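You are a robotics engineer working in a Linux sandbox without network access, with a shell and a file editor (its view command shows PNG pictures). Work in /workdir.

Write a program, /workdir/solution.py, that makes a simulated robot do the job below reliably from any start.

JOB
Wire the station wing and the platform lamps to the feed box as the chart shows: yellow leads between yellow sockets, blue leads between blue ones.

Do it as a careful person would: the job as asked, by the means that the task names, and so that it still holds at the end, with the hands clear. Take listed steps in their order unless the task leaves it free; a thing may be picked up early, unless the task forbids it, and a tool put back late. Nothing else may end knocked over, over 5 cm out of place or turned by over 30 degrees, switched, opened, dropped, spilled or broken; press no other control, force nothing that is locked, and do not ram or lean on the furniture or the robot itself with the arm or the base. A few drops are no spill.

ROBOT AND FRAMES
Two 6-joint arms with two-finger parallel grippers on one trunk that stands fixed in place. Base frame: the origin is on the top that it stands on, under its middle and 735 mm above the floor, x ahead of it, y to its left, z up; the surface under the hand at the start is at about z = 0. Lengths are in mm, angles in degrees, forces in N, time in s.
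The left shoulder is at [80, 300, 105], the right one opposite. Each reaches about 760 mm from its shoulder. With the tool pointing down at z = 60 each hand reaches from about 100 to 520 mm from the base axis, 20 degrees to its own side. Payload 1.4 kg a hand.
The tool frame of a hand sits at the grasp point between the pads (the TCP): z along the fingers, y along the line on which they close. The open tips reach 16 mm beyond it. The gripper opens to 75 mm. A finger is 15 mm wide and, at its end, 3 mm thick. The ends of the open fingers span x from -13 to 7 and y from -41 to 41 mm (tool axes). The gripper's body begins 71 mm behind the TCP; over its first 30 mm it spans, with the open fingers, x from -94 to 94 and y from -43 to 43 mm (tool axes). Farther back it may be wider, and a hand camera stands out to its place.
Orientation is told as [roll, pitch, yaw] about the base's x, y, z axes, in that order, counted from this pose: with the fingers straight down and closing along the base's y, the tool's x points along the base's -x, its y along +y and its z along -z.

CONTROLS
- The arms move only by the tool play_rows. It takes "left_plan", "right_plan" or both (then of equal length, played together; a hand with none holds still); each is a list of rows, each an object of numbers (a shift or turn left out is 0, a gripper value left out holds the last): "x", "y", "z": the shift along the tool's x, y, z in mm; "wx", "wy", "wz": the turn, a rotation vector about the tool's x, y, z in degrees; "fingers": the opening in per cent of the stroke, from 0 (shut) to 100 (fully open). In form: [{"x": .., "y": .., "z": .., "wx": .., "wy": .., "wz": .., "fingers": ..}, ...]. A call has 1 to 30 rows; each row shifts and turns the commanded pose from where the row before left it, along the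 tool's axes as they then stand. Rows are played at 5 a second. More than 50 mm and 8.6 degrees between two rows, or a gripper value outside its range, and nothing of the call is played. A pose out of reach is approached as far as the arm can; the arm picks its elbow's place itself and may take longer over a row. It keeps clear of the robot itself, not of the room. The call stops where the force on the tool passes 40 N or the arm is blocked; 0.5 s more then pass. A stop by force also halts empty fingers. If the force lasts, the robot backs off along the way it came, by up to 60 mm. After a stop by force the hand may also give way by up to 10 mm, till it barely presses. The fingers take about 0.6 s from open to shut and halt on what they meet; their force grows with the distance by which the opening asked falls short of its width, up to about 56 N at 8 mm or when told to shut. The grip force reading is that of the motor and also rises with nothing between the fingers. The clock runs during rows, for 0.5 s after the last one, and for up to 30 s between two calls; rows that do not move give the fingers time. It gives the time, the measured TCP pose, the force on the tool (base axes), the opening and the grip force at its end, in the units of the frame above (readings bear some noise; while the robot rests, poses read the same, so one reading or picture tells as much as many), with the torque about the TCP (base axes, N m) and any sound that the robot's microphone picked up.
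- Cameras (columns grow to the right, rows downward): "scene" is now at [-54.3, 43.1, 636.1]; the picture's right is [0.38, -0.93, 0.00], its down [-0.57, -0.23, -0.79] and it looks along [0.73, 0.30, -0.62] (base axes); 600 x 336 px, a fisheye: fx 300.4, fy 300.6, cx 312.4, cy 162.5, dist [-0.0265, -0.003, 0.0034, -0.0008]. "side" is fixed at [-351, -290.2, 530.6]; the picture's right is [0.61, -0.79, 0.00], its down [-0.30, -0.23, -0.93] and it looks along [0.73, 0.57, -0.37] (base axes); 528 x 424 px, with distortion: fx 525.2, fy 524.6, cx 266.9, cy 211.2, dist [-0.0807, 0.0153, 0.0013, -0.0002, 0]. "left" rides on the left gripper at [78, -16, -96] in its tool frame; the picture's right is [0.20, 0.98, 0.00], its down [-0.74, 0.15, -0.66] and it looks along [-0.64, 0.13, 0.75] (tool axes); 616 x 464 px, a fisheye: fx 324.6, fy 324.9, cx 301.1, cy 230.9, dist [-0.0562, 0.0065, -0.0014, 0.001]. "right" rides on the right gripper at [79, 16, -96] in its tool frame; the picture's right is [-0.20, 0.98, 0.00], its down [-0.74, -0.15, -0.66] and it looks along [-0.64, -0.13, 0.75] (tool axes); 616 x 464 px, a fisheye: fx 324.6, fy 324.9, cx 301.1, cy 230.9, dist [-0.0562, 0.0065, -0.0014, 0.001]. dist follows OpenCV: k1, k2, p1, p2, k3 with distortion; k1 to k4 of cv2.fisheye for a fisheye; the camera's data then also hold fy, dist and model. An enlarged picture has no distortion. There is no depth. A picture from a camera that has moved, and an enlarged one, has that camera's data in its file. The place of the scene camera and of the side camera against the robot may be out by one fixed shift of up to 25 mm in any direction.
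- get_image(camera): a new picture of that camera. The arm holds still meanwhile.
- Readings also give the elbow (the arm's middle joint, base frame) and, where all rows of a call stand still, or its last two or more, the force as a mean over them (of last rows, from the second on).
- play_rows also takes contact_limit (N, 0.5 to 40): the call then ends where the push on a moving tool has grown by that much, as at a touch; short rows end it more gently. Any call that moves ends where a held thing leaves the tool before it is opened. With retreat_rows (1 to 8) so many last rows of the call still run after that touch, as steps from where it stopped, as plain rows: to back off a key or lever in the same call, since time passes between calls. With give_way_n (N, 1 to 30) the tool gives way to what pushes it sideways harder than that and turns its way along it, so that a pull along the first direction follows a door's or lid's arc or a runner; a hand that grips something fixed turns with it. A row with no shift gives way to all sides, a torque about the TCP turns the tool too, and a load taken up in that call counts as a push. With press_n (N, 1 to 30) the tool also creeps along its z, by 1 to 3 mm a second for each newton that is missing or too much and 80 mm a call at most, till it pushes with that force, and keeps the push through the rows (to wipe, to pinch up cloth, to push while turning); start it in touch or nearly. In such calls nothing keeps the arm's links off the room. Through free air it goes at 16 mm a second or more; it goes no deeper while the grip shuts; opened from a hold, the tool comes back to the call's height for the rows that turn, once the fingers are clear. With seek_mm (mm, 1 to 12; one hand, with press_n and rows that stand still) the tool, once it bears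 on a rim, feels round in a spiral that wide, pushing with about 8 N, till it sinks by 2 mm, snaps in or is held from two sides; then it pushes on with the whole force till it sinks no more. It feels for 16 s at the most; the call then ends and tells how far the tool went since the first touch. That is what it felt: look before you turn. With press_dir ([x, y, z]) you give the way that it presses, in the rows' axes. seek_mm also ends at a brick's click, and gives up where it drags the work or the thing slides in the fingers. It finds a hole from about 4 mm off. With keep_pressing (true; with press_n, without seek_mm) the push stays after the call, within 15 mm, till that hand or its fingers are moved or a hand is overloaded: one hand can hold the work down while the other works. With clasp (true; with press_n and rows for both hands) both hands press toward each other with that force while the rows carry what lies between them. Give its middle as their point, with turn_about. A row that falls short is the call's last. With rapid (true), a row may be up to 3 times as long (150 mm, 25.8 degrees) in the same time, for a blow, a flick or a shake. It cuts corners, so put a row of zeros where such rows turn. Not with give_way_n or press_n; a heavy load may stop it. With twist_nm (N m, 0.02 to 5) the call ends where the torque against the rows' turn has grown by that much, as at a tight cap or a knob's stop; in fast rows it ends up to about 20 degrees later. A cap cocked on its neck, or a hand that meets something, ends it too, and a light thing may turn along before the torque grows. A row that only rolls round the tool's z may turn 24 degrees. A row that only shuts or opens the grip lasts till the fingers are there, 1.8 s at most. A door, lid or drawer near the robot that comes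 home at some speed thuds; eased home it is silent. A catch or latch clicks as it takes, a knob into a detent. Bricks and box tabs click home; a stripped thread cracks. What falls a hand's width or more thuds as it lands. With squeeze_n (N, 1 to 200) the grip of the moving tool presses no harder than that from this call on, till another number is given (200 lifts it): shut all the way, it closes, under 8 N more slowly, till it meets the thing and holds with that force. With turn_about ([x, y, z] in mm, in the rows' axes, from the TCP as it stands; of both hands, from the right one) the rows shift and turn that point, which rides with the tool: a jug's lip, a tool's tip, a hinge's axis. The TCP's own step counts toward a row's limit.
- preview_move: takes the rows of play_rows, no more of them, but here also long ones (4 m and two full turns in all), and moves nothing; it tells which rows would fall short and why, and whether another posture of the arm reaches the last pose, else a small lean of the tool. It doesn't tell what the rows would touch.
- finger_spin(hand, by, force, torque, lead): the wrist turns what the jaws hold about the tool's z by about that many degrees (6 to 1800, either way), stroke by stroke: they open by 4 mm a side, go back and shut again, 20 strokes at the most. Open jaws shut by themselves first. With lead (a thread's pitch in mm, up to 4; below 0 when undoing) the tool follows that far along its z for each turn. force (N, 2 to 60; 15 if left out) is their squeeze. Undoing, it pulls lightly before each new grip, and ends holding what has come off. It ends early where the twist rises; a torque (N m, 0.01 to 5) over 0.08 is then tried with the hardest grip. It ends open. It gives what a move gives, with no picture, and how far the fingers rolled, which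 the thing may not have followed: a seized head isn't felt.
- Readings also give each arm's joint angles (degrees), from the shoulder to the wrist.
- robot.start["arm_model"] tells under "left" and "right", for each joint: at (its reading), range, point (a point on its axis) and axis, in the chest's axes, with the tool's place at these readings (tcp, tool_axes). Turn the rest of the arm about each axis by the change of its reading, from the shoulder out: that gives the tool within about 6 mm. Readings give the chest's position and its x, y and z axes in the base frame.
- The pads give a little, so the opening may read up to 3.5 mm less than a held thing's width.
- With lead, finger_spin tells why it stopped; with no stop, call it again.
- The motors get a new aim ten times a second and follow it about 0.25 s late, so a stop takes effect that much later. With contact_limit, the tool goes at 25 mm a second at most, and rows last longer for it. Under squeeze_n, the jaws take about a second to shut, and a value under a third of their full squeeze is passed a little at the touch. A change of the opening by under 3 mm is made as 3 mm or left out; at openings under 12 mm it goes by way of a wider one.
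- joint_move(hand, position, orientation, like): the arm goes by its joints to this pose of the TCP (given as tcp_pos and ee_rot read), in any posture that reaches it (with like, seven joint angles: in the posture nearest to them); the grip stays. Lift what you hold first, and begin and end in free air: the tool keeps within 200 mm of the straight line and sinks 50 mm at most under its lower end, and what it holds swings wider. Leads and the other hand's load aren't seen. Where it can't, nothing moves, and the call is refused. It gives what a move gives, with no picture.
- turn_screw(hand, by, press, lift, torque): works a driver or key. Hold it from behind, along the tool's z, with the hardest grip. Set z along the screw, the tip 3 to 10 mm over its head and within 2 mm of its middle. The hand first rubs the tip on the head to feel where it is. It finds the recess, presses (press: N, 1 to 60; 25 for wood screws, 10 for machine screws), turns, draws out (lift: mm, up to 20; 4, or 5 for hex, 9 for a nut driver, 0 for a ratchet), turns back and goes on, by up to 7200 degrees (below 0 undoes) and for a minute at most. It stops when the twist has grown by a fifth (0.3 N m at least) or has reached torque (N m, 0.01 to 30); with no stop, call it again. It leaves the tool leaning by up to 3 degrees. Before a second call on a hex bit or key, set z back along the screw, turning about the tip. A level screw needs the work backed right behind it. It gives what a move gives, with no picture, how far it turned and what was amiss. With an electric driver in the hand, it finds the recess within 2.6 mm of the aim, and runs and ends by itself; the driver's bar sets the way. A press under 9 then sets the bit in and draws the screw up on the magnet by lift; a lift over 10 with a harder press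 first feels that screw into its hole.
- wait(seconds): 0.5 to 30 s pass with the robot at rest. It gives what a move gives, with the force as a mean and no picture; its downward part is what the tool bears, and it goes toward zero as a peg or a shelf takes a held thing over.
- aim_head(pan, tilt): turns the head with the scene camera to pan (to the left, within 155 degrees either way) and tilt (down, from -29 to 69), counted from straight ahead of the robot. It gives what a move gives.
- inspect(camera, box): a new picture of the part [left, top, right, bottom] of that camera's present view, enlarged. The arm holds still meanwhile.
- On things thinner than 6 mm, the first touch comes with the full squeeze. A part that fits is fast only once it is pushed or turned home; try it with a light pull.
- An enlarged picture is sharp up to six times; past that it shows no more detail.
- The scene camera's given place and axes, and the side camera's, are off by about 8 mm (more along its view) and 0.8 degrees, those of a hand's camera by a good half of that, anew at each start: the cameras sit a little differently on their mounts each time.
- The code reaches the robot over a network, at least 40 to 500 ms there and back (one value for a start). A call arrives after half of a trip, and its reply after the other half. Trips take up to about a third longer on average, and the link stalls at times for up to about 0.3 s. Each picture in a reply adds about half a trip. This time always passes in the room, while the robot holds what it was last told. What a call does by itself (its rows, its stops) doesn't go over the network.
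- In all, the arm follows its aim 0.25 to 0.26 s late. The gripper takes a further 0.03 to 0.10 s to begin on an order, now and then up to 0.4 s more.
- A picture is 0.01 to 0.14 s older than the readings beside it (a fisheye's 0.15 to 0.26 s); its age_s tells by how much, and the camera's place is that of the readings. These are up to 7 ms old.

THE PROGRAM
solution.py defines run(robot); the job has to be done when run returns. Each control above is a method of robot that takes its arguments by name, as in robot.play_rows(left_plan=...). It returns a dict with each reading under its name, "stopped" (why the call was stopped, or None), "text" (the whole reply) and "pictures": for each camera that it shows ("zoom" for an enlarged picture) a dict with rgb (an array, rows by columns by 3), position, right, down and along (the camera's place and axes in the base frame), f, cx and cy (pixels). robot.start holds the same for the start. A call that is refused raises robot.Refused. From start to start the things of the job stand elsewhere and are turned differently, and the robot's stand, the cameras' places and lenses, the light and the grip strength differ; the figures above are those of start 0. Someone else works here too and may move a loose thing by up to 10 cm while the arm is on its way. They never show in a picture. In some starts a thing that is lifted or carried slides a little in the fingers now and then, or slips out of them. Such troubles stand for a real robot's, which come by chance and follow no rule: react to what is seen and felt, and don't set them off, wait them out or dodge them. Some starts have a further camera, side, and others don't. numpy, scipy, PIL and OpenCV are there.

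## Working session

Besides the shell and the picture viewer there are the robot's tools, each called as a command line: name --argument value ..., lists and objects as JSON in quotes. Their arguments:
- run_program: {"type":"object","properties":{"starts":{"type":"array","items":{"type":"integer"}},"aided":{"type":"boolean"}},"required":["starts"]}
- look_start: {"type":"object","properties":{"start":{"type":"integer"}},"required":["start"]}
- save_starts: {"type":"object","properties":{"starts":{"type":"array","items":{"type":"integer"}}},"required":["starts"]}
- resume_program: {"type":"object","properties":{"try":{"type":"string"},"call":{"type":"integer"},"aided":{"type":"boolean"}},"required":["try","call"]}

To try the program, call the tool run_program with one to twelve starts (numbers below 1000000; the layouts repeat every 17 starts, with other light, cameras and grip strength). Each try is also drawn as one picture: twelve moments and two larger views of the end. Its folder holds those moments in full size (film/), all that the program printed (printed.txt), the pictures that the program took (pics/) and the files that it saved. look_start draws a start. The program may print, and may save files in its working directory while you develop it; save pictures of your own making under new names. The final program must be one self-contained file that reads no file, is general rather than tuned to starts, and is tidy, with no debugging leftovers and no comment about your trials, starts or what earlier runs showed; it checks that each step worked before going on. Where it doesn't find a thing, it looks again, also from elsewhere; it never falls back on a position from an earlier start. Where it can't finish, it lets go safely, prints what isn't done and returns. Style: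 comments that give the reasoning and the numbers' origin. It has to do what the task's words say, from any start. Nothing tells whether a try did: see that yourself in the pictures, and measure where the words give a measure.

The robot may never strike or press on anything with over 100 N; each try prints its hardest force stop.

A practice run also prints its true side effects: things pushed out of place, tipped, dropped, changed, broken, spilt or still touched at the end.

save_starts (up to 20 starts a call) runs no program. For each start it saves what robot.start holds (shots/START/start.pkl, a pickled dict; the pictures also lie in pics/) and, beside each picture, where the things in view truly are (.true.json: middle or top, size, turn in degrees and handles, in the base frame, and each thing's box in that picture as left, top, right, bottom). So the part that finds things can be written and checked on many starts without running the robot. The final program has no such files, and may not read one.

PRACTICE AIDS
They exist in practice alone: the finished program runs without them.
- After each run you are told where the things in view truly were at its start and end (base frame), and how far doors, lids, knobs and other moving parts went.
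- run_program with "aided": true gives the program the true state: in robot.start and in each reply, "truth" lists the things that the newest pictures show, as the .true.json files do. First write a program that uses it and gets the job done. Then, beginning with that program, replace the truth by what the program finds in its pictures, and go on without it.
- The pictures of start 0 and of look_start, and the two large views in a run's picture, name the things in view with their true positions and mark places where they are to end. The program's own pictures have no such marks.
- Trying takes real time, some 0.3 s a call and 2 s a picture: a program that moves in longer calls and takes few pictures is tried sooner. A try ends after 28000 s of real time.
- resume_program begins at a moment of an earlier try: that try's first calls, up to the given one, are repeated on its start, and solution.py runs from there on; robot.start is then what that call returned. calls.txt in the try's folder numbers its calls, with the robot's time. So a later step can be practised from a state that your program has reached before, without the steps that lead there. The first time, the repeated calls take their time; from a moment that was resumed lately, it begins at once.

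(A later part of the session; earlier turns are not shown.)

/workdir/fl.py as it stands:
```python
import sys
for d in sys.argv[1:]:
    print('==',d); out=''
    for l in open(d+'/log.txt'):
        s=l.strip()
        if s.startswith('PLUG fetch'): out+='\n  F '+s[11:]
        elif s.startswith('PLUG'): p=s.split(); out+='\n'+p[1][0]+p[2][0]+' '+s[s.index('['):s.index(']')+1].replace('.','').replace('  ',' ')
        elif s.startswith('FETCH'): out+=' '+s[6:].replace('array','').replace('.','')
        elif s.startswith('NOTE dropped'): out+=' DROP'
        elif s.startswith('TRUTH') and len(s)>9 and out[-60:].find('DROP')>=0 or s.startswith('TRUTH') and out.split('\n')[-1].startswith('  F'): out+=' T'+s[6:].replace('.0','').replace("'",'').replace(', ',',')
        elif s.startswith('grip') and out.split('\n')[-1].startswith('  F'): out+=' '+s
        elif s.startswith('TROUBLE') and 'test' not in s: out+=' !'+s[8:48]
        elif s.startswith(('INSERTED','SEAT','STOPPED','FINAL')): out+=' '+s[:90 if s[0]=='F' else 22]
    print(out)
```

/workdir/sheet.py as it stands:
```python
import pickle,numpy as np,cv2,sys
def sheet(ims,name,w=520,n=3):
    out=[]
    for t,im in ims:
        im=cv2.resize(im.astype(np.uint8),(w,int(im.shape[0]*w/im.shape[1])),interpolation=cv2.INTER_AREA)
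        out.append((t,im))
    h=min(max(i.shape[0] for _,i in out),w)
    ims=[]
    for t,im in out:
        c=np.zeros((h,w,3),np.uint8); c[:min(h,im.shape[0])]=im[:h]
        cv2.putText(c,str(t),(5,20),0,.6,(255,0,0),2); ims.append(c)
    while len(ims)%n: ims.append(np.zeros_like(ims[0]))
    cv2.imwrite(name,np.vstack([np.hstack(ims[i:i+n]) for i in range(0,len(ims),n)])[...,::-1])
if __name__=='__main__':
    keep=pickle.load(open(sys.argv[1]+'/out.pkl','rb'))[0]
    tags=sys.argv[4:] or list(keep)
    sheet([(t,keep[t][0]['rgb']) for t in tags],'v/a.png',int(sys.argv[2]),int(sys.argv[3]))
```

View /workdir/v/a.png

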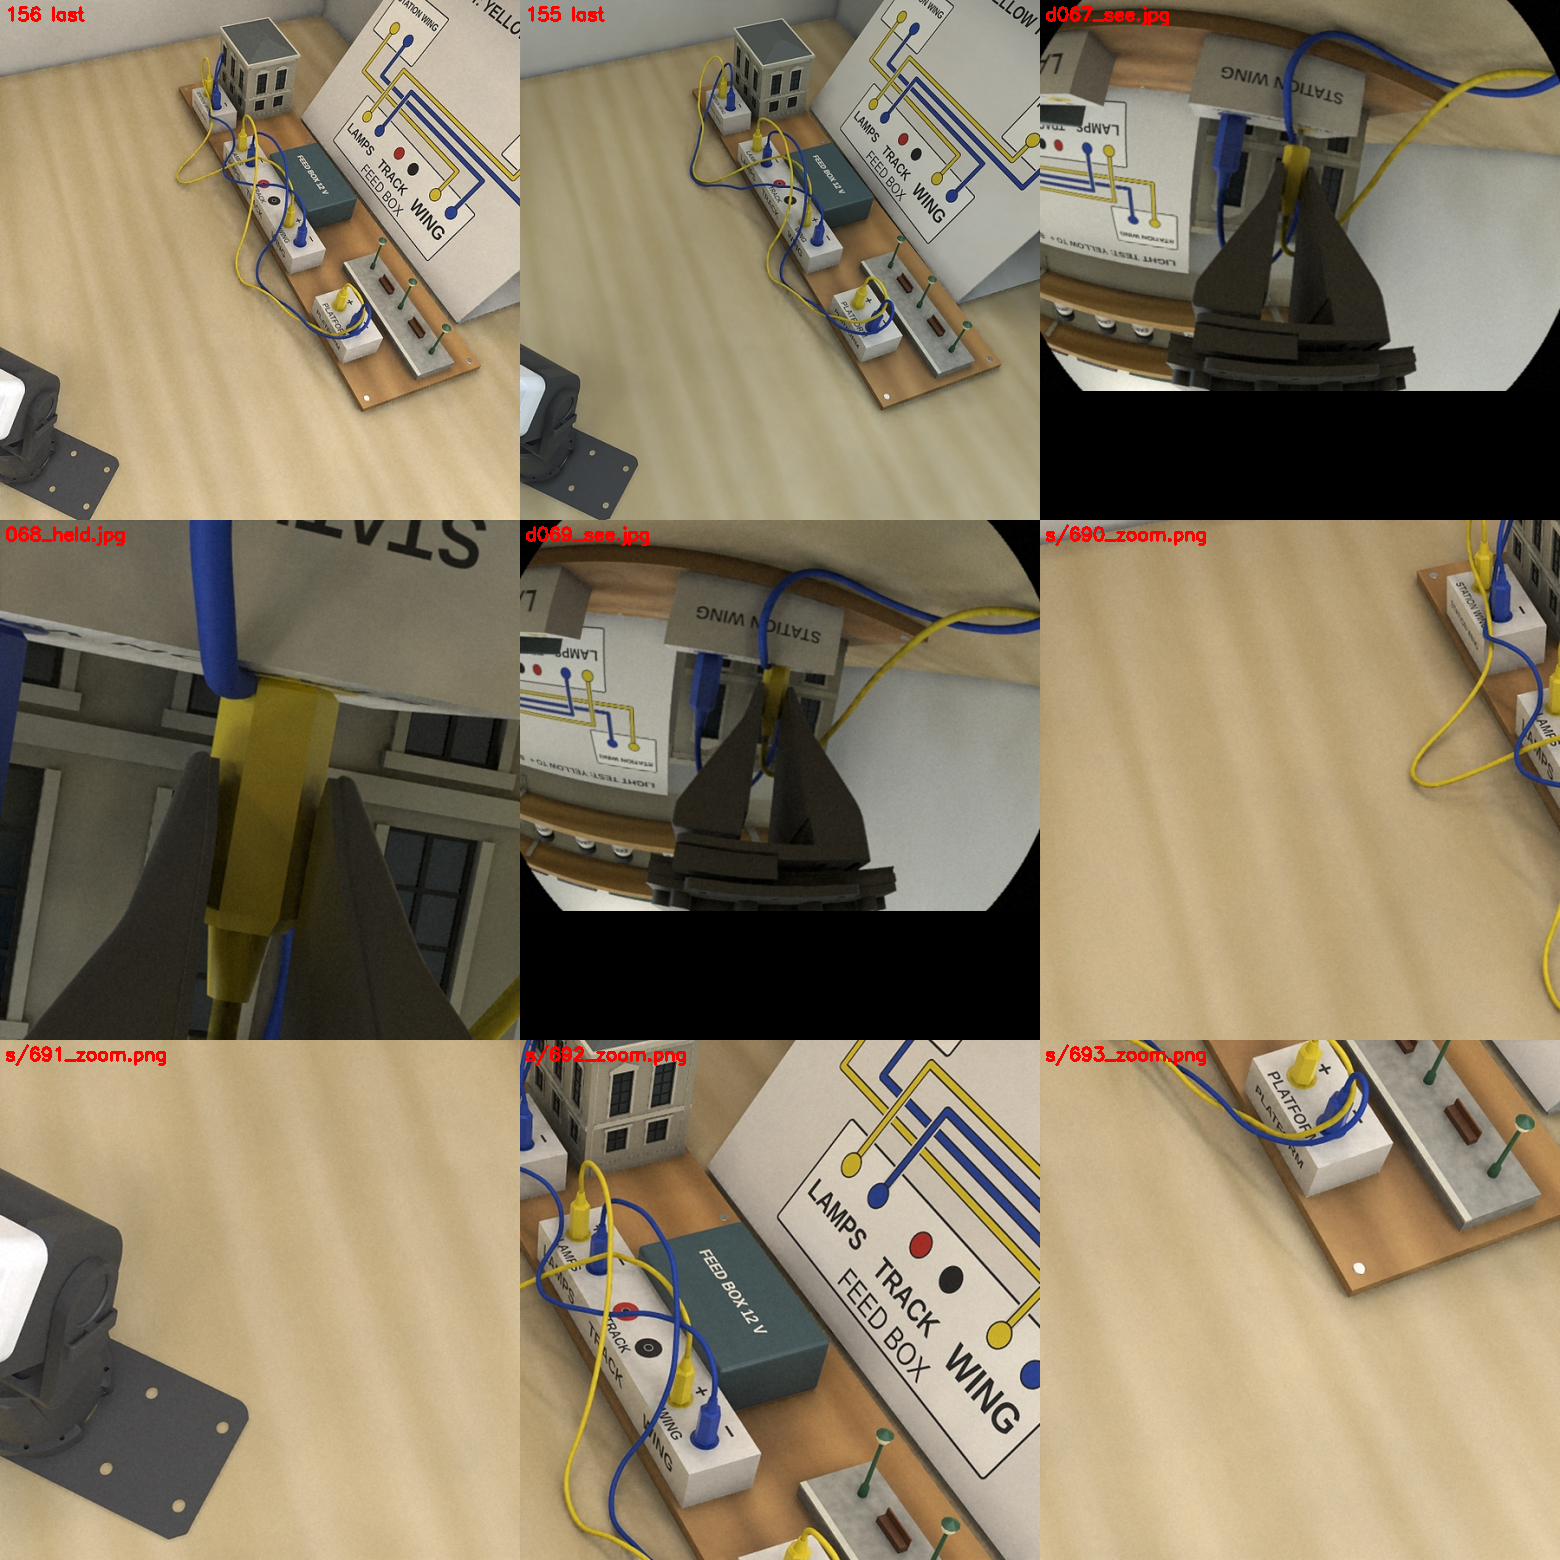

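run_program --starts '[162,165,166,167,168,169,170,171,174,177,181,183]'

```text
start 162: the program ran to its end; ended at 1388 s after 1025 calls; force stops 0; side effects: none; picture: runs/042_start162/film.png
truly, at the start (base frame, mm): yellow lead middle [517.0, 423.0, 2.0]; yellow plug middle [367.0, 383.0, 6.0], turned 112.0 degrees; yellow plug middle [383.0, 347.0, 6.0], turned 112.0 degrees; yellow lead middle [251.0, 59.0, 2.0]; yellow plug middle [361.0, 168.0, 6.0], turned 127.0 degrees; yellow plug middle [385.0, 136.0, 6.0], turned 127.0 degrees; blue lead middle [640.0, 383.0, 16.0]; blue plug middle [509.0, 322.0, 6.0], turned 131.0 degrees; blue plug middle [536.0, 291.0, 6.0], turned 131.0 degrees; blue lead middle [194.0, 199.0, 2.0]; blue plug middle [294.0, 317.0, 6.0], turned 132.0 degrees; blue plug middle [321.0, 287.0, 6.0], turned 132.0 degrees; scatter jar middle [543.0, -168.0, 396.0], turned -147.0 degrees; wiring chart middle [648.0, 31.0, 133.0], turned -135.0 degrees; model goods van middle [556.0, -153.0, 527.0], turned 43.0 degrees; scatter jar middle [618.0, -93.0, 396.0], turned -138.0 degrees
truly, at the end (base frame, mm): yellow lead middle [538.0, 301.0, 52.0]; yellow plug middle [446.0, 147.0, 52.0], turned 85.0 degrees; yellow plug middle [653.0, 354.0, 52.0], turned 73.0 degrees; yellow lead middle [411.0, 135.0, 62.0]; yellow plug middle [555.0, 258.0, 52.0], turned -136.0 degrees; yellow plug middle [349.0, 50.0, 52.0], turned -134.0 degrees; blue lead middle [544.0, 283.0, 51.0]; blue plug middle [421.0, 123.0, 52.0], turned 86.0 degrees; blue plug middle [629.0, 330.0, 52.0], turned 49.0 degrees; blue lead middle [409.0, 122.0, 64.0]; blue plug middle [532.0, 234.0, 52.0], turned -135.0 degrees; blue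 plug middle [325.0, 26.0, 52.0], turned -134.0 degrees; scatter jar middle [543.0, -168.0, 396.0], turned -147.0 degrees; model goods van middle [556.0, -153.0, 527.0], turned 43.0 degrees; scatter jar middle [618.0, -93.0, 396.0], turned -138.0 degrees
Trying anew: the plug does not sit well in the fingers
Trying anew: the plug in the fingers is not clearly seen
Trying anew: the plug does not sit well in the fingers
Trying anew: the plug in the fingers is not clearly seen
Trying anew: the plug does not sit well in the fingers
All eight plugs are home.

start 165: the program ran to its end; ended at 874 s after 586 calls; force stops 0; side effects: none; picture: runs/042_start165/film.png
truly, at the start (base frame, mm): yellow lead middle [148.0, 565.0, 2.0]; yellow plug middle [185.0, 415.0, 6.0], turned -158.0 degrees; yellow plug middle [222.0, 430.0, 6.0], turned -158.0 degrees; yellow lead middle [280.0, 206.0, 3.0]; yellow plug middle [313.0, 348.0, 6.0], turned 167.0 degrees; yellow plug middle [348.0, 351.0, 6.0], turned 164.0 degrees; blue lead middle [326.0, 648.0, 2.0]; blue plug middle [294.0, 497.0, 6.0], turned 175.0 degrees; blue plug middle [333.0, 493.0, 6.0], turned 175.0 degrees; blue lead middle [282.0, 183.0, 3.0]; blue plug middle [209.0, 321.0, 6.0], turned -166.0 degrees; blue plug middle [249.0, 332.0, 6.0], turned -162.0 degrees
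truly, at the end (base frame, mm): yellow lead middle [375.0, 494.0, 49.0]; yellow plug middle [411.0, 319.0, 52.0], turned 130.0 degrees; yellow plug middle [411.0, 612.0, 52.0], turned 91.0 degrees; yellow lead middle [390.0, 278.0, 54.0]; yellow plug middle [411.0, 475.0, 52.0], turned -92.0 degrees; yellow plug middle [411.0, 182.0, 52.0], turned -91.0 degrees; blue lead middle [384.0, 481.0, 53.0]; blue plug middle [411.0, 285.0, 52.0], turned 130.0 degrees; blue plug middle [411.0, 578.0, 52.0], turned 93.0 degrees; blue lead middle [400.0, 281.0, 64.0]; blue plug middle [411.0, 441.0, 52.0], turned -90.0 degrees; blue plug middle [411.0, 148.0, 52.0], turned -91.0 degrees; model goods van middle [702.0, 323.0, 527.0], turned 90.0 degrees
Trying anew: the plug slipped or the hand met something on the way to the socket
All eight plugs are home.

start 166: the program ran to its end; ended at 919 s after 659 calls; force stops 0; side effects: none; picture: runs/042_start166/film.png
truly, at the start (base frame, mm): yellow lead middle [475.0, 542.0, 2.0]; yellow plug middle [400.0, 407.0, 6.0], turned 158.0 degrees; yellow plug middle [437.0, 392.0, 6.0], turned 158.0 degrees; yellow lead middle [265.0, 55.0, 2.0]; yellow plug middle [350.0, 159.0, 6.0], turned 165.0 degrees; yellow plug middle [389.0, 149.0, 6.0], turned 165.0 degrees; blue lead middle [537.0, 498.0, 2.0]; blue plug middle [498.0, 348.0, 6.0], turned 173.0 degrees; blue plug middle [538.0, 344.0, 6.0], turned 173.0 degrees; blue lead middle [352.0, 187.0, 2.0]; blue plug middle [444.0, 279.0, 6.0], turned 162.0 degrees; blue plug middle [482.0, 267.0, 6.0], turned 162.0 degrees; scatter jar middle [543.0, -168.0, 396.0], turned -147.0 degrees; wiring chart middle [648.0, 31.0, 133.0], turned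 -135.0 degrees; model goods van middle [556.0, -153.0, 527.0], turned 43.0 degrees; scatter jar middle [618.0, -93.0, 396.0], turned -138.0 degrees
truly, at the end (base frame, mm): yellow lead middle [554.0, 299.0, 50.0]; yellow plug middle [446.0, 147.0, 52.0], turned 22.0 degrees; yellow plug middle [653.0, 354.0, 52.0], turned 46.0 degrees; yellow lead middle [426.0, 151.0, 63.0]; yellow plug middle [556.0, 258.0, 52.0], turned -134.0 degrees; yellow plug middle [349.0, 50.0, 52.0], turned -136.0 degrees; blue lead middle [527.0, 272.0, 55.0]; blue plug middle [421.0, 123.0, 52.0], turned 55.0 degrees; blue plug middle [629.0, 330.0, 52.0], turned 46.0 degrees; blue lead middle [393.0, 113.0, 62.0]; blue plug middle [532.0, 233.0, 52.0], turned -136.0 degrees; blue plug middle [325.0, 26.0, 52.0], turned -136.0 degrees; scatter jar middle [543.0, -168.0, 396.0], turned -147.0 degrees; model goods van middle [556.0, -153.0, 527.0], turned 43.0 degrees; scatter jar middle [618.0, -93.0, 396.0], turned -138.0 degrees
Trying anew: the plug does not sit well in the fingers
All eight plugs are home.

start 167: the program ran to its end; ended at 959 s after 744 calls; force stops 0; side effects: none; picture: runs/042_start167/film.png
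truly, at the start (base frame, mm): yellow lead middle [494.0, 469.0, 2.0]; yellow plug middle [388.0, 358.0, 6.0], turned 144.0 degrees; yellow plug middle [420.0, 334.0, 6.0], turned 144.0 degrees; yellow lead middle [225.0, 132.0, 3.0]; yellow plug middle [361.0, 203.0, 6.0], turned 112.0 degrees; yellow plug middle [377.0, 164.0, 6.0], turned 113.0 degrees; blue lead middle [578.0, 381.0, 2.0]; blue plug middle [459.0, 296.0, 6.0], turned 117.0 degrees; blue plug middle [477.0, 260.0, 6.0], turned 117.0 degrees; blue lead middle [242.0, 111.0, 3.0]; blue plug middle [298.0, 254.0, 6.0], turned 147.0 degrees; blue plug middle [334.0, 235.0, 6.0], turned 149.0 degrees; scatter jar middle [543.0, -168.0, 396.0], turned -147.0 degrees; wiring chart middle [641.0, 14.0, 133.0], turned -134.0 degrees; model goods van middle [556.0, -153.0, 527.0], turned 43.0 degrees; scatter jar middle [618.0, -93.0, 396.0], turned -138.0 degrees
truly, at the end (base frame, mm): yellow lead middle [545.0, 297.0, 50.0]; yellow plug middle [445.0, 147.0, 52.0], turned -102.0 degrees; yellow plug middle [653.0, 354.0, 52.0], turned 52.0 degrees; yellow lead middle [415.0, 135.0, 63.0]; yellow plug middle [556.0, 258.0, 52.0], turned -136.0 degrees; yellow plug middle [349.0, 50.0, 52.0], turned -134.0 degrees; blue lead middle [535.0, 274.0, 53.0]; blue plug middle [421.0, 123.0, 52.0], turned 87.0 degrees; blue plug middle [629.0, 330.0, 52.0], turned 46.0 degrees; blue lead middle [413.0, 127.0, 65.0]; blue plug middle [532.0, 234.0, 52.0], turned -135.0 degrees; blue plug middle [325.0, 26.0, 52.0], turned -136.0 degrees; scatter jar middle [543.0, -168.0, 396.0], turned -147.0 degrees; model goods van middle [556.0, -153.0, 527.0], turned 43.0 degrees; scatter jar middle [618.0, -93.0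, 396.0], turned -138.0 degrees
Trying anew: the plug does not sit well in the fingers
All eight plugs are home.

start 168: the program ran to its end; ended at 837 s after 671 calls; force stops 0; side effects: none; picture: runs/042_start168/film.png
truly, at the start (base frame, mm): yellow lead middle [547.0, 475.0, 2.0]; yellow plug middle [414.0, 396.0, 6.0], turned 129.0 degrees; yellow plug middle [439.0, 364.0, 6.0], turned 129.0 degrees; yellow lead middle [344.0, 161.0, 4.0]; yellow plug middle [390.0, 303.0, 6.0], turned 154.0 degrees; yellow plug middle [426.0, 285.0, 6.0], turned 154.0 degrees; blue lead middle [631.0, 432.0, 2.0]; blue plug middle [514.0, 347.0, 6.0], turned 115.0 degrees; blue plug middle [531.0, 311.0, 6.0], turned 115.0 degrees; blue lead middle [297.0, 101.0, 2.0]; blue plug middle [402.0, 214.0, 6.0], turned 129.0 degrees; blue plug middle [428.0, 183.0, 6.0], turned 129.0 degrees; scatter jar middle [543.0, -168.0, 396.0], turned -147.0 degrees; wiring chart middle [629.0, 0.0, 133.0], turned -134.0 degrees; model goods van middle [556.0, -153.0, 527.0], turned 43.0 degrees; scatter jar middle [618.0, -93.0, 396.0], turned -138.0 degrees
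truly, at the end (base frame, mm): yellow lead middle [550.0, 295.0, 53.0]; yellow plug middle [445.0, 147.0, 52.0], turned 24.0 degrees; yellow plug middle [653.0, 354.0, 52.0], turned 57.0 degrees; yellow lead middle [412.0, 135.0, 62.0]; yellow plug middle [556.0, 258.0, 52.0], turned -132.0 degrees; yellow plug middle [349.0, 50.0, 52.0], turned -139.0 degrees; blue lead middle [531.0, 284.0, 48.0]; blue plug middle [421.0, 123.0, 52.0], turned 87.0 degrees; blue plug middle [629.0, 330.0, 52.0], turned 46.0 degrees; blue lead middle [405.0, 124.0, 64.0]; blue plug middle [532.0, 234.0, 52.0], turned -136.0 degrees; blue plug middle [325.0, 26.0, 52.0], turned -134.0 degrees; scatter jar middle [543.0, -168.0, 396.0], turned -147.0 degrees; model goods van middle [556.0, -153.0, 527.0], turned 43.0 degrees; scatter jar middle [618.0, -93.0, 396.0], turned -138.0 degrees
Trying anew: the plug does not sit well in the fingers
All eight plugs are home.

start 169: the program ran to its end; ended at 846 s after 652 calls; force stops 0; side effects: none; picture: runs/042_start169/film.png
truly, at the start (base frame, mm): yellow lead middle [304.0, 286.0, 3.0]; yellow plug middle [206.0, 166.0, 6.0], turned 150.0 degrees; yellow plug middle [241.0, 146.0, 6.0], turned 149.0 degrees; yellow lead middle [292.0, -198.0, 2.0]; yellow plug middle [299.0, -44.0, 6.0], turned 170.0 degrees; yellow plug middle [339.0, -51.0, 6.0], turned 170.0 degrees; blue lead middle [277.0, 314.0, 3.0]; blue plug middle [315.0, 164.0, 6.0], turned -159.0 degrees; blue plug middle [353.0, 178.0, 6.0], turned -161.0 degrees; blue lead middle [158.0, -70.0, 2.0]; blue plug middle [201.0, 78.0, 6.0], turned 157.0 degrees; blue plug middle [237.0, 62.0, 6.0], turned 157.0 degrees; wiring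 chart middle [636.0, 80.0, 133.0], turned -90.0 degrees; scatter jar middle [703.0, 265.0, 396.0], turned -102.0 degrees; scatter jar middle [703.0, 371.0, 396.0], turned -93.0 degrees; scatter jar middle [703.0, 159.0, 396.0], turned -75.0 degrees
truly, at the end (base frame, mm): yellow lead middle [389.0, 171.0, 66.0]; yellow plug middle [411.0, 19.0, 52.0], turned 90.0 degrees; yellow plug middle [411.0, 312.0, 52.0], turned 92.0 degrees; yellow lead middle [368.0, -5.0, 49.0]; yellow plug middle [411.0, 175.0, 52.0], turned -119.0 degrees; yellow plug middle [411.0, -118.0, 52.0], turned -92.0 degrees; blue lead middle [394.0, 170.0, 57.0]; blue plug middle [411.0, -15.0, 52.0], turned 153.0 degrees; blue plug middle [411.0, 278.0, 52.0], turned 92.0 degrees; blue lead middle [378.0, -39.0, 43.0]; blue plug middle [411.0, 141.0, 52.0], turned -130.0 degrees; blue plug middle [411.0, -152.0, 52.0], turned -92.0 degrees; scatter jar middle [703.0, -135.0, 396.0], turned -102.0 degrees
Trying anew: the plug does not sit well in the fingers
Trying anew: the plug is not in the fingers
All eight plugs are home.

start 170: the program ran to its end; ended at 1875 s after 1012 calls; force stops 0; side effects: none; picture: runs/042_start170/film.png
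truly, at the start (base frame, mm): yellow lead middle [552.0, 424.0, 3.0]; yellow plug middle [402.0, 391.0, 6.0], turned 114.0 degrees; yellow plug middle [415.0, 352.0, 6.0], turned 111.0 degrees; yellow lead middle [331.0, 86.0, 16.0]; yellow plug middle [389.0, 219.0, 6.0], turned 161.0 degrees; yellow plug middle [427.0, 205.0, 6.0], turned 161.0 degrees; blue lead middle [569.0, 482.0, 3.0]; blue plug middle [507.0, 344.0, 6.0], turned 153.0 degrees; blue plug middle [541.0, 328.0, 6.0], turned 159.0 degrees; blue lead middle [248.0, 166.0, 2.0]; blue plug middle [283.0, 316.0, 6.0], turned 159.0 degrees; blue plug middle [321.0, 302.0, 6.0], turned 159.0 degrees; scatter jar middle [543.0, -168.0, 396.0], turned -147.0 degrees; model goods van middle [556.0, -153.0, 527.0], turned 43.0 degrees; wiring chart middle [640.0, 8.0, 133.0], turned -135.0 degrees; scatter jar middle [618.0, -93.0, 396.0], turned -138.0 degrees
truly, at the end (base frame, mm): yellow lead middle [514.0, 285.0, 35.0]; yellow plug middle [446.0, 147.0, 52.0], turned 87.0 degrees; yellow plug middle [652.0, 354.0, 52.0], turned 61.0 degrees; yellow lead middle [403.0, 150.0, 57.0]; yellow plug middle [556.0, 257.0, 52.0], turned -141.0 degrees; yellow plug middle [349.0, 50.0, 52.0], turned -134.0 degrees; blue lead middle [529.0, 313.0, 28.0]; blue plug middle [369.0, 218.0, 6.0], turned -55.0 degrees; blue plug middle [629.0, 330.0, 52.0], turned 50.0 degrees; blue lead middle [394.0, 123.0, 55.0]; blue plug middle [532.0, 234.0, 52.0], turned -136.0 degrees; blue plug middle [325.0, 26.0, 52.0], turned -136.0 degrees; scatter jar middle [543.0, -168.0, 396.0], turned -147.0 degrees; model goods van middle [556.0, -153.0, 527.0], turned 43.0 degrees; scatter jar middle [618.0, -93.0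, 396.0], turned -138.0 degrees
Trying anew: the plug is not in the fingers
Trying anew: the plug is not in the fingers
Trying anew: the plug is not in the fingers
Trying anew: the plug does not sit well in the fingers
Trying anew: the plug in the fingers is not clearly seen
Trying anew: the plug in the fingers is not clearly seen
Trying anew: the plug in the fingers is not clearly seen
Trying anew: the plug is not in the fingers
Trying anew: the plug in the fingers is not clearly seen
Trying anew: the plug is not in the fingers
Not plugged in: blue at WING

start 171: the program ran to its end; ended at 1061 s after 769 calls; force stops 0; side effects: none; picture: runs/042_start171/film.png
truly, at the start (base frame, mm): yellow lead middle [569.0, 508.0, 2.0]; yellow plug middle [450.0, 409.0, 6.0], turned 137.0 degrees; yellow plug middle [480.0, 382.0, 6.0], turned 137.0 degrees; yellow lead middle [291.0, 66.0, 3.0]; yellow plug middle [369.0, 181.0, 6.0], turned 164.0 degrees; yellow plug middle [407.0, 171.0, 6.0], turned 164.0 degrees; blue lead middle [578.0, 371.0, 2.0]; blue plug middle [473.0, 276.0, 6.0], turned 114.0 degrees; blue plug middle [486.0, 241.0, 6.0], turned 122.0 degrees; blue lead middle [258.0, 116.0, 2.0]; blue plug middle [294.0, 266.0, 6.0], turned 159.0 degrees; blue plug middle [331.0, 252.0, 6.0], turned 159.0 degrees; scatter jar middle [543.0, -168.0, 396.0], turned -147.0 degrees; wiring chart middle [665.0, 34.0, 133.0], turned -135.0 degrees; model goods van middle [556.0, -153.0, 527.0], turned 43.0 degrees; scatter jar middle [618.0, -93.0, 396.0], turned -138.0 degrees
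truly, at the end (base frame, mm): yellow lead middle [548.0, 298.0, 51.0]; yellow plug middle [446.0, 147.0, 52.0], turned 86.0 degrees; yellow plug middle [653.0, 354.0, 52.0], turned 53.0 degrees; yellow lead middle [410.0, 145.0, 56.0]; yellow plug middle [556.0, 258.0, 52.0], turned -135.0 degrees; yellow plug middle [349.0, 50.0, 52.0], turned -134.0 degrees; blue lead middle [520.0, 284.0, 44.0]; blue plug middle [421.0, 123.0, 52.0], turned 86.0 degrees; blue plug middle [629.0, 330.0, 52.0], turned 47.0 degrees; blue lead middle [375.0, 142.0, 44.0]; blue plug middle [532.0, 233.0, 52.0], turned -137.0 degrees; blue plug middle [325.0, 26.0, 52.0], turned -139.0 degrees; scatter jar middle [543.0, -168.0, 396.0], turned -147.0 degrees; model goods van middle [556.0, -153.0, 527.0], turned 43.0 degrees; scatter jar middle [618.0, -93.0, 396.0], turned -138.0 degrees
Trying anew: the plug slipped or the hand met something on the way to the socket
Trying anew: the plug does not sit well in the fingers
All eight plugs are home.

start 174: the program ran to its end; ended at 826 s after 609 calls; force stops 0; side effects: none; picture: runs/042_start174/film.png
truly, at the start (base frame, mm): yellow lead middle [261.0, 655.0, 2.0]; yellow plug middle [225.0, 504.0, 6.0], turned 174.0 degrees; yellow plug middle [265.0, 500.0, 6.0], turned 174.0 degrees; yellow lead middle [347.0, 164.0, 2.0]; yellow plug middle [333.0, 308.0, 6.0], turned -163.0 degrees; yellow plug middle [372.0, 319.0, 6.0], turned -163.0 degrees; blue lead middle [350.0, 573.0, 2.0]; blue plug middle [339.0, 439.0, 6.0], turned 149.0 degrees; blue plug middle [352.0, 418.0, 6.0], turned 142.0 degrees; blue lead middle [205.0, 195.0, 2.0]; blue plug middle [198.0, 349.0, 6.0], turned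 175.0 degrees; blue plug middle [237.0, 346.0, 6.0], turned 175.0 degrees
truly, at the end (base frame, mm): yellow lead middle [375.0, 496.0, 46.0]; yellow plug middle [411.0, 319.0, 52.0], turned 101.0 degrees; yellow plug middle [411.0, 612.0, 52.0], turned 91.0 degrees; yellow lead middle [392.0, 291.0, 61.0]; yellow plug middle [411.0, 475.0, 52.0], turned -89.0 degrees; yellow plug middle [411.0, 182.0, 52.0], turned -88.0 degrees; blue lead middle [376.0, 474.0, 51.0]; blue plug middle [411.0, 285.0, 52.0], turned 130.0 degrees; blue plug middle [411.0, 578.0, 52.0], turned 60.0 degrees; blue lead middle [392.0, 270.0, 62.0]; blue plug middle [411.0, 441.0, 52.0], turned -90.0 degrees; blue plug middle [411.0, 148.0, 52.0], turned -95.0 degrees
Trying anew: the plug does not sit well in the fingers
All eight plugs are home.

start 177: the program ran to its end; ended at 730 s after 504 calls; force stops 0; side effects: none; picture: runs/042_start177/film.png
truly, at the start (base frame, mm): yellow lead middle [250.0, 306.0, 2.0]; yellow plug middle [179.0, 169.0, 6.0], turned 160.0 degrees; yellow plug middle [216.0, 156.0, 6.0], turned 160.0 degrees; yellow lead middle [338.0, -89.0, 2.0]; yellow plug middle [299.0, 50.0, 6.0], turned -153.0 degrees; yellow plug middle [335.0, 69.0, 6.0], turned -153.0 degrees; blue lead middle [341.0, 318.0, 2.0]; blue plug middle [287.0, 173.0, 6.0], turned 167.0 degrees; blue plug middle [326.0, 164.0, 6.0], turned 167.0 degrees; blue lead middle [128.0, -75.0, 2.0]; blue plug middle [197.0, 63.0, 6.0], turned 146.0 degrees; blue plug middle [230.0, 40.0, 6.0], turned 146.0 degrees; wiring chart middle [635.0, 29.0, 133.0], turned -90.0 degrees; scatter jar middle [703.0, 265.0, 396.0], turned -102.0 degrees; scatter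 jar middle [703.0, 371.0, 396.0], turned -93.0 degrees; scatter jar middle [703.0, 159.0, 396.0], turned -75.0 degrees
truly, at the end (base frame, mm): yellow lead middle [387.0, 189.0, 62.0]; yellow plug middle [411.0, 19.0, 52.0], turned 31.0 degrees; yellow plug middle [411.0, 312.0, 52.0], turned 91.0 degrees; yellow lead middle [384.0, -19.0, 56.0]; yellow plug middle [411.0, 175.0, 52.0], turned -131.0 degrees; yellow plug middle [411.0, -118.0, 52.0], turned -88.0 degrees; blue lead middle [390.0, 173.0, 61.0]; blue plug middle [411.0, -15.0, 52.0], turned 31.0 degrees; blue plug middle [411.0, 278.0, 52.0], turned 91.0 degrees; blue lead middle [367.0, -31.0, 45.0]; blue plug middle [411.0, 141.0, 52.0], turned -130.0 degrees; blue plug middle [411.0, -152.0, 52.0], turned -97.0 degrees; scatter jar middle [703.0, -135.0, 396.0], turned -102.0 degrees
All eight plugs are home.

start 181: the program ran to its end; ended at 1027 s after 746 calls; force stops 0; side effects: none; picture: runs/042_start181/film.png
truly, at the start (base frame, mm): yellow lead middle [560.0, 513.0, 2.0]; yellow plug middle [458.0, 396.0, 6.0], turned 146.0 degrees; yellow plug middle [491.0, 374.0, 6.0], turned 146.0 degrees; yellow lead middle [219.0, 123.0, 2.0]; yellow plug middle [362.0, 183.0, 6.0], turned 105.0 degrees; yellow plug middle [372.0, 144.0, 6.0], turned 105.0 degrees; blue lead middle [532.0, 394.0, 2.0]; blue plug middle [402.0, 309.0, 6.0], turned 131.0 degrees; blue plug middle [428.0, 279.0, 6.0], turned 131.0 degrees; blue lead middle [217.0, 255.0, 2.0]; blue plug middle [324.0, 367.0, 6.0], turned 129.0 degrees; blue plug middle [349.0, 336.0, 6.0], turned 129.0 degrees; scatter jar middle [543.0, -168.0, 396.0], turned -147.0 degrees; wiring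 chart middle [649.0, 28.0, 133.0], turned -135.0 degrees; model goods van middle [556.0, -153.0, 527.0], turned 43.0 degrees; scatter jar middle [618.0, -93.0, 396.0], turned -138.0 degrees
truly, at the end (base frame, mm): yellow lead middle [550.0, 297.0, 49.0]; yellow plug middle [446.0, 147.0, 52.0], turned 70.0 degrees; yellow plug middle [653.0, 354.0, 52.0], turned 44.0 degrees; yellow lead middle [408.0, 141.0, 58.0]; yellow plug middle [556.0, 258.0, 52.0], turned -136.0 degrees; yellow plug middle [349.0, 50.0, 52.0], turned -135.0 degrees; blue lead middle [544.0, 272.0, 53.0]; blue plug middle [421.0, 123.0, 52.0], turned 89.0 degrees; blue plug middle [629.0, 330.0, 52.0], turned 58.0 degrees; blue lead middle [397.0, 126.0, 59.0]; blue plug middle [532.0, 234.0, 52.0], turned -135.0 degrees; blue plug middle [325.0, 26.0, 52.0], turned -136.0 degrees; scatter jar middle [543.0, -168.0, 396.0], turned -147.0 degrees; model goods van middle [556.0, -153.0, 527.0], turned 43.0 degrees; scatter jar middle [618.0, -93.0, 396.0], turned -138.0 degrees
Trying anew: the plug is not in the fingers
Trying anew: the plug does not sit well in the fingers
All eight plugs are home.

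start 183: the program ran to its end; ended at 881 s after 707 calls; force stops 0; side effects: none; picture: runs/042_start183/film.png
truly, at the start (base frame, mm): yellow lead middle [475.0, 542.0, 2.0]; yellow plug middle [400.0, 407.0, 6.0], turned 158.0 degrees; yellow plug middle [437.0, 392.0, 6.0], turned 158.0 degrees; yellow lead middle [265.0, 55.0, 2.0]; yellow plug middle [350.0, 159.0, 6.0], turned 165.0 degrees; yellow plug middle [389.0, 149.0, 6.0], turned 165.0 degrees; blue lead middle [537.0, 498.0, 2.0]; blue plug middle [498.0, 348.0, 6.0], turned 173.0 degrees; blue plug middle [538.0, 344.0, 6.0], turned 173.0 degrees; blue lead middle [352.0, 187.0, 2.0]; blue plug middle [444.0, 279.0, 6.0], turned 162.0 degrees; blue plug middle [482.0, 267.0, 6.0], turned 162.0 degrees; scatter jar middle [543.0, -168.0, 396.0], turned -147.0 degrees; wiring chart middle [648.0, 31.0, 133.0], turned -135.0 degrees; model goods van middle [556.0, -153.0, 527.0], turned 43.0 degrees; scatter jar middle [618.0, -93.0, 396.0], turned -138.0 degrees
truly, at the end (base frame, mm): yellow lead middle [558.0, 299.0, 52.0]; yellow plug middle [446.0, 147.0, 52.0], turned 21.0 degrees; yellow plug middle [653.0, 354.0, 52.0], turned 46.0 degrees; yellow lead middle [431.0, 157.0, 61.0]; yellow plug middle [556.0, 258.0, 52.0], turned -140.0 degrees; yellow plug middle [349.0, 50.0, 52.0], turned -135.0 degrees; blue lead middle [527.0, 270.0, 56.0]; blue plug middle [421.0, 123.0, 52.0], turned 56.0 degrees; blue plug middle [629.0, 330.0, 52.0], turned 46.0 degrees; blue lead middle [395.0, 118.0, 62.0]; blue plug middle [532.0, 233.0, 52.0], turned -135.0 degrees; blue plug middle [325.0, 26.0, 52.0], turned -136.0 degrees; scatter jar middle [543.0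, -168.0, 396.0], turned -147.0 degrees; model goods van middle [556.0, -153.0, 527.0], turned 43.0 degrees; scatter jar middle [618.0, -93.0, 396.0], turned -138.0 degrees
Trying anew: the plug does not sit well in the fingers
Trying anew: the plug is not in the fingers
All eight plugs are home.
```

```bash
cd /workdir; grep -h RSS runs/042_start*/log.txt | tr '\n' ' '; python3 fl.py runs/042_start170 runs/042_start162 | cut -c1-150; grep -n 'survey$\|^PLUG\|REGRIP\|TURN\|CLEAR\|TROUBLE\|  held\|  grip\|  lying \[\|landed\|bend' runs/042_start170/log.txt | awk '/PLUG blue WING/{p=1} p' | cut -c1-120 | head -120
```

```text
RSS 224 RSS 212 RSS 211 RSS 216 RSS 214 RSS 206 RSS 219 RSS 220 RSS 217 RSS 214 RSS 214 RSS 205 == runs/042_start170

bS [-61 136  6] INSERTED False 14.1 21
yP [-53 -36  5] INSERTED True 14.1 342
yS [-166  64  6] INSERTED True 14.0 463
bP [-197 -43  5] INSERTED True 13.7 568
yW [-203  71  6] INSERTED True 14.1 684
bW [-68 96  6] !the plug is not in the fingers
bW [-41 88  6] !the plug is not in the fingers
bW [-32 87  6]
bW [-57 91  6] !the plug is not in the fingers
bL [-230 -63  6] INSERTED True 13.9 991
yL [-89 -53  5] INSERTED True 13.9 108
  F blue WING True 1107.8 345 948 460 (([-63, 169,  24]), 80, 20) grip 2.9
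bW [-32 82  6]
bW [-56 78  6] !the plug does not sit well in the finger
bW [-88  8  5] !the plug in the fingers is not clearly s
bW [-106 -33  6] !the plug in the fingers is not clearly s
bW [-106 -47  6] !the plug in the fingers is not clearly s
bW [-106 -45  6] !the plug is not in the fingers
bW [-101 -42  6] !the plug in the fingers is not clearly s
bW [-105 -60  5] !the plug is not in the fingers FINAL [('Sb', 14.1), ('Wb', 0.0), ('Lb', 13.9), ('Pb', 13.7), ('Sy', 14.0), ('Wy', 14.1), 
== runs/042_start162

bS [-39 107  6]
yP [ -36 -115  5]
yP [ -48 -114  5] INSERTED True 13.8 200
bS [-60 110  6]
bS [-60 110  6] !the plug does not sit well in the finger
bP [-188 -54  5] INSERTED True 12.7 424 SEAT -231.8 12.7 26 0 SEATED False 13.711404
yS [-186  36  6] INSERTED True 13.8 567
bS [-116 -13  6] !the plug in the fingers is not clearly s
bS [-170 -16  6] INSERTED False 12.8 73 SEAT 197.8 12.8 26 45 STOPPED stopped in row SEATED True 12.7945018 SEAT 197.8 12.8 26 45 SEATED False 13.3408
yW [-221  55  5] INSERTED True 13.9 947
bW [-91 128  6] !the plug does not sit well in the finger
bW [-109  45  6] !the plug in the fingers is not clearly s
bW [-150 -19  6] !the plug does not sit well in the finger
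bL [-223 -53  6] INSERTED True 13.9 124
bW [-151 -36  6] INSERTED True 14.1 131
yL [ -76 -109  5] INSERTED True 13.4 138 FINAL [('Sb', 13.3), ('Wb', 14.1), ('Lb', 13.9), ('Pb', 13.7), ('Sy', 13.8), ('Wy', 13.9),
513:PLUG blue WING [-68.  96.   6.] -125 (-15, False, 0) 11.2 689.4
517:  lying [-68.1  97.5   4.8] -124 [ 0. -0.] 0.72 (30, -12, 0, 0)
520:  lying [-67.3  98.3   5.5] -125 [-0. -0.] 0.7 (30, -12, 0, 0)
526:  landed [-3.08  0.56  6.25] [-1.4, -0.9, 3.2]
527:  grip 3.6 725.0
530:TROUBLE the plug is not in the fingers
535:   # 108 survey
542:PLUG blue WING [-41.  88.   6.] -103 (-25, False, 2) 2.9 741.5
546:  lying [-41.7  89.7   5.4] -102 [-0.  2.] 0.69 (30, -12, 0, 0)
549:  lying [-41.2  89.5   5.2] -102 [0. 2.] 0.76 (0, 0, 0, 0)
553:  lying [-41.   89.5   5.3] -102 [0. 2.] 0.68 (30, -12, 0, 0)
559:  landed [-0.27  0.33  4.8 ] [0.4, -1.0, 2.3]
560:  grip 0.0 780.4
563:TROUBLE the plug is not in the fingers
568:   # 113 survey
575:PLUG blue WING [-32.  87.   6.] -95 (-15, False, 0) -2.2 796.4
581:  lying [-32.2  88.5   4.7] -94 [ 0. -0.] 0.74 (0, 0, 0, 0)
584:  lying [-31.3  95.8   5. ] -94 [-2. -0.] 0.42 (30, -12, 0, 0)
588:  lying [-31.6  88.6   4.9] -94 [ 0. -0.] 0.62 (30, -12, 0, 0)
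592:  lying [-31.2  95.4   5.6] -95 [-3. -0.] 0.42 (30, -12, 0, 0)
596:  lying [-31.9  88.7   5.1] -94 [ 0. -0.] 0.61 (30, -12, 0, 0)
600:  lying [-31.5  90.7   5.3] -94 [-0.  0.] 0.45 (30, -12, 0, 0)
606:  landed [-1.04  1.16  7.89] [-3.2, 0.7, 6.0]
616:   # 122 survey
623:PLUG blue WING [-57.  91.   6.] -114 (-5, False, 0) 3.2 859.8
627:  lying [-57.8  92.4   5.2] -114 [0. 1.] 0.74 (0, 0, 0, 0)
630:  lying [-57.2  93.4   5.2] -113 [-0.  1.] 0.8 (0, 0, 0, 0)
634:  lying [-56.8  93.    4.8] -114 [0. 1.] 0.83 (0, 0, 0, 0)
640:  landed [-2.76 -0.57  5.54] [-3.0, 0.1, 0.7]
641:  grip 1.7 895.1
644:TROUBLE the plug is not in the fingers
649:   # 127 survey
657:PLUG blue LAMPS [-230.  -63.    6.] 126 (34.0, False, 0) 20.0 911.5
661:  lying [-229.   -62.3    5.8] 126 [-0.  0.] 0.78 (0, 0, 0, 0)
664:  lying [-228.3  -62.3    5. ] 126 [0. 0.] 0.83 (0, 0, 0, 0)
669:  landed [ 1.22  3.22 -0.3 ] [-0.1, 0.8, 1.5]
670:  grip 11.5 943.1
673:  held [ 1.  0. -0.] [-1.1 -0.6  0.9] 0.92 11.5 new
680:  held [ 1. -1. -0.] [-1.1 -0.6  1. ] 0.81 11.5 kept
683:  held [ 1. -0. -0.] [-1.1 -0.6  1. ] 0.78 11.5 kept
688:  held [ 1. -0. -0.] [-1.1 -0.6  1. ] 0.78 11.5 kept
695:  held [ 1. -1. -0.] [-1.1 -0.6  1. ] 0.82 11.5 kept
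706:  held [ 1. -0. -0.] [-1.1 -0.6  1. ] 0.72 11.5 kept
715:   # 142 survey
722:PLUG yellow LAMPS [-89. -53.   5.] 116 (34.0, False, -2) 3.9 997.0
726:  lying [-88.5 -52.8   5.1] 116 [0. 0.] 0.91 (0, 0, 0, 0)
729:  lying [-86.5 -52.8   5. ] 116 [-0. -0.] 0.78 (0, 0, 0, 0)
734:  landed [0.4  1.04 0.32] [-0.9, 0.4, 1.3]
735:  grip 11.3 1029.5
738:  held [ 5. -0. -0.] [-0.3 -0.6 -1.5] 0.91 11.3 new
745:  held [ 5. -0. -0.] [-0.3 -0.6 -1.5] 0.89 11.3 kept
748:  held [ 5. -0. -0.] [-0.3 -0.6 -1.5] 0.86 11.3 kept
753:  held [ 5. -0. -0.] [-0.3 -0.6 -1.5] 0.91 11.3 kept
758:  held [ 5. -0. -0.] [-0.3 -0.6 -1.5] 0.9 11.3 kept
765:  held [ 6. -0.  0.] [-0.3 -0.6 -1.5] 0.85 11.3 kept
776:  held [ 6. -1.  0.] [-0.3 -0.6 -1.5] 0.71 11.3 kept
784:   # 159 survey
791:   # 160 survey
798:   # 161 survey
803:PLUG fetch blue WING True 1107.8
823:  grip 2.9
835:   # 170 survey
839:PLUG blue WING [-32.  82.   6.] -91 (-5, False, 0) -3.1 1181.8
845:  lying [-31.4  83.2   5.3] -90 [ 0. -0.] 0.66 (30, -12, 0, 0)
848:  lying [-31.   83.9   5.4] -90 [0. 0.] 0.71 (30, -12, 0, 0)
852:  lying [-31.2  84.2   5.2] -90 [ 0. -0.] 0.68 (30, -12, 0, 0)
856:  lying [-30.7  83.9   5.4] -90 [0. 0.] 0.72 (0, 0, 0, 0)
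862:  landed [-0.57  1.29  7.65] [-4.1, 1.3, 6.3]
872:   # 177 survey
876:PLUG blue WING [-56.  78.   6.] -106 (-5, False, 0) 4.1 1235.8
880:  lying [-55.   79.1   5.1] -105 [ 0. -0.] 0.75 (0, 0, 0, 0)
883:  lying [-54.6  80.5   5.4] -105 [-0. -0.] 0.87 (0, 0, 0, 0)
887:  lying [-54.7  80.5   5. ] -105 [-0. -0.] 0.9 (0, 0, 0, 0)
893:  landed [ 0.99  0.59 -0.91] [-2.1, 0.8, 2.0]
894:  grip 11.5 1268.9
897:  held [ -0. -39.   0.] [-2.6 -0.4  2.5] 0.81 11.5 new
899:  bend 5
900:  REGRIP at [-90.   0.   6.] -66
911:  grip 10.3 1302.5
914:  held [ 32. -14.   4.] [-3.1 -0.4  4.8] 0.78 10.3 new
916:TROUBLE the plug does not sit well in the fingers
925:   # 184 survey
929:PLUG blue WING [-88.   8.   5.] -84 (15, False, 0) 20.0 1331.2
934:  lying [-89.1   6.6   6.2] -84 [ 0. 24.] 0.86 (0, 0, 0, 0)
937:  lying [-87.3   8.5   5.6] -84 [ 0. 24.] 0.75 (0, 0, 0, 0)
943:  landed [-0.57 -1.39  1.12] [-0.1, 0.3, 1.0]
944:  grip 10.1 1361.0
947:  held [ 30. -20.   5.] [ 0.2 -0.4  1.2] 0.75 10.1 new
949:  bend -13
950:  REGRIP at [-110.  -60.    6.] -84
961:  grip 10.1 1390.3
964:  held [32.  0. -0.] [ 1.6 -0.   0.1] 0.3 10.1 new
966:TROUBLE the plug in the fingers is not clearly seen
975:   # 190 survey
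979:PLUG blue WING [-106.  -33.    6.] -100 (15, False, 0) 20.0 1418.7
984:  lying [-106.1  -33.6    6.6] -100 [ 0. 15.] 0.86 (0, 0, 0, 0)
987:  lying [-105.1  -31.7    5.9] -100 [-0. 15.] 0.73 (0, 0, 0, 0)
992:  landed [-0.96  0.69  0.42] [-1.7, 1.2, 0.4]
993:  grip 10.1 1447.0
996:  held [ 31. -20.   5.] [ 0.9 -0.4  1.9] 0.7 10.1 new
998:  bend -12
999:  REGRIP at [-110.  -80.    6.] -90
1010:  grip 10.1 1476.5
1013:  held [30. -1. -0.] [-4.  -0.3  0.2] 0.23 10.1 new
1015:TROUBLE the plug in the fingers is not clearly seen
1024:   # 196 survey
1028:PLUG blue WING [-106.  -47.    6.] -101 (15, False, 0) 17.9 1504.6
1033:  lying [-106.4  -46.6    6.6] -101 [ 0. 14.] 0.84 (0, 0, 0, 0)
1036:  lying [-105.1  -45.4    5.7] -101 [-0. 14.] 0.72 (30, -12, 0, 0)
1041:  landed [-0.64  0.52  0.91] [-0.2, 0.8, 1.5]
1042:  grip 10.1 1533.4
1045:  held [ 28. -19.   5.] [ 0.6 -0.5  0.9] 0.7 10.1 new
1047:  bend -13
1048:  REGRIP at [-110.  -80.    6.] -91
1059:  grip 9.8 1562.4
1062:  held [ 34. -14.   5.] [-3.1 -0.9 -3. ] 0.23 9.8 new
1064:TROUBLE the plug in the fingers is not clearly seen
1073:   # 202 survey
1077:PLUG blue WING [-106.  -45.    6.] -101 (15, False, 0) 19.1 1591.5
1082:  lying [-106.1  -45.1    6.4] -100 [ 0. 14.] 0.87 (0, 0, 0, 0)
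```

```bash
cd /workdir; python3 - <<'EOF'
import glob,cv2
from sheet import sheet
fs=sorted(glob.glob('runs/042_start170/d*_survey.jpg'))
sheet([(f[-15:-11],cv2.imread(f)[20:420,60:460,::-1]) for f in fs[:16]],'v/a.png',400,4)
EOF
```

```text
(no output)
```

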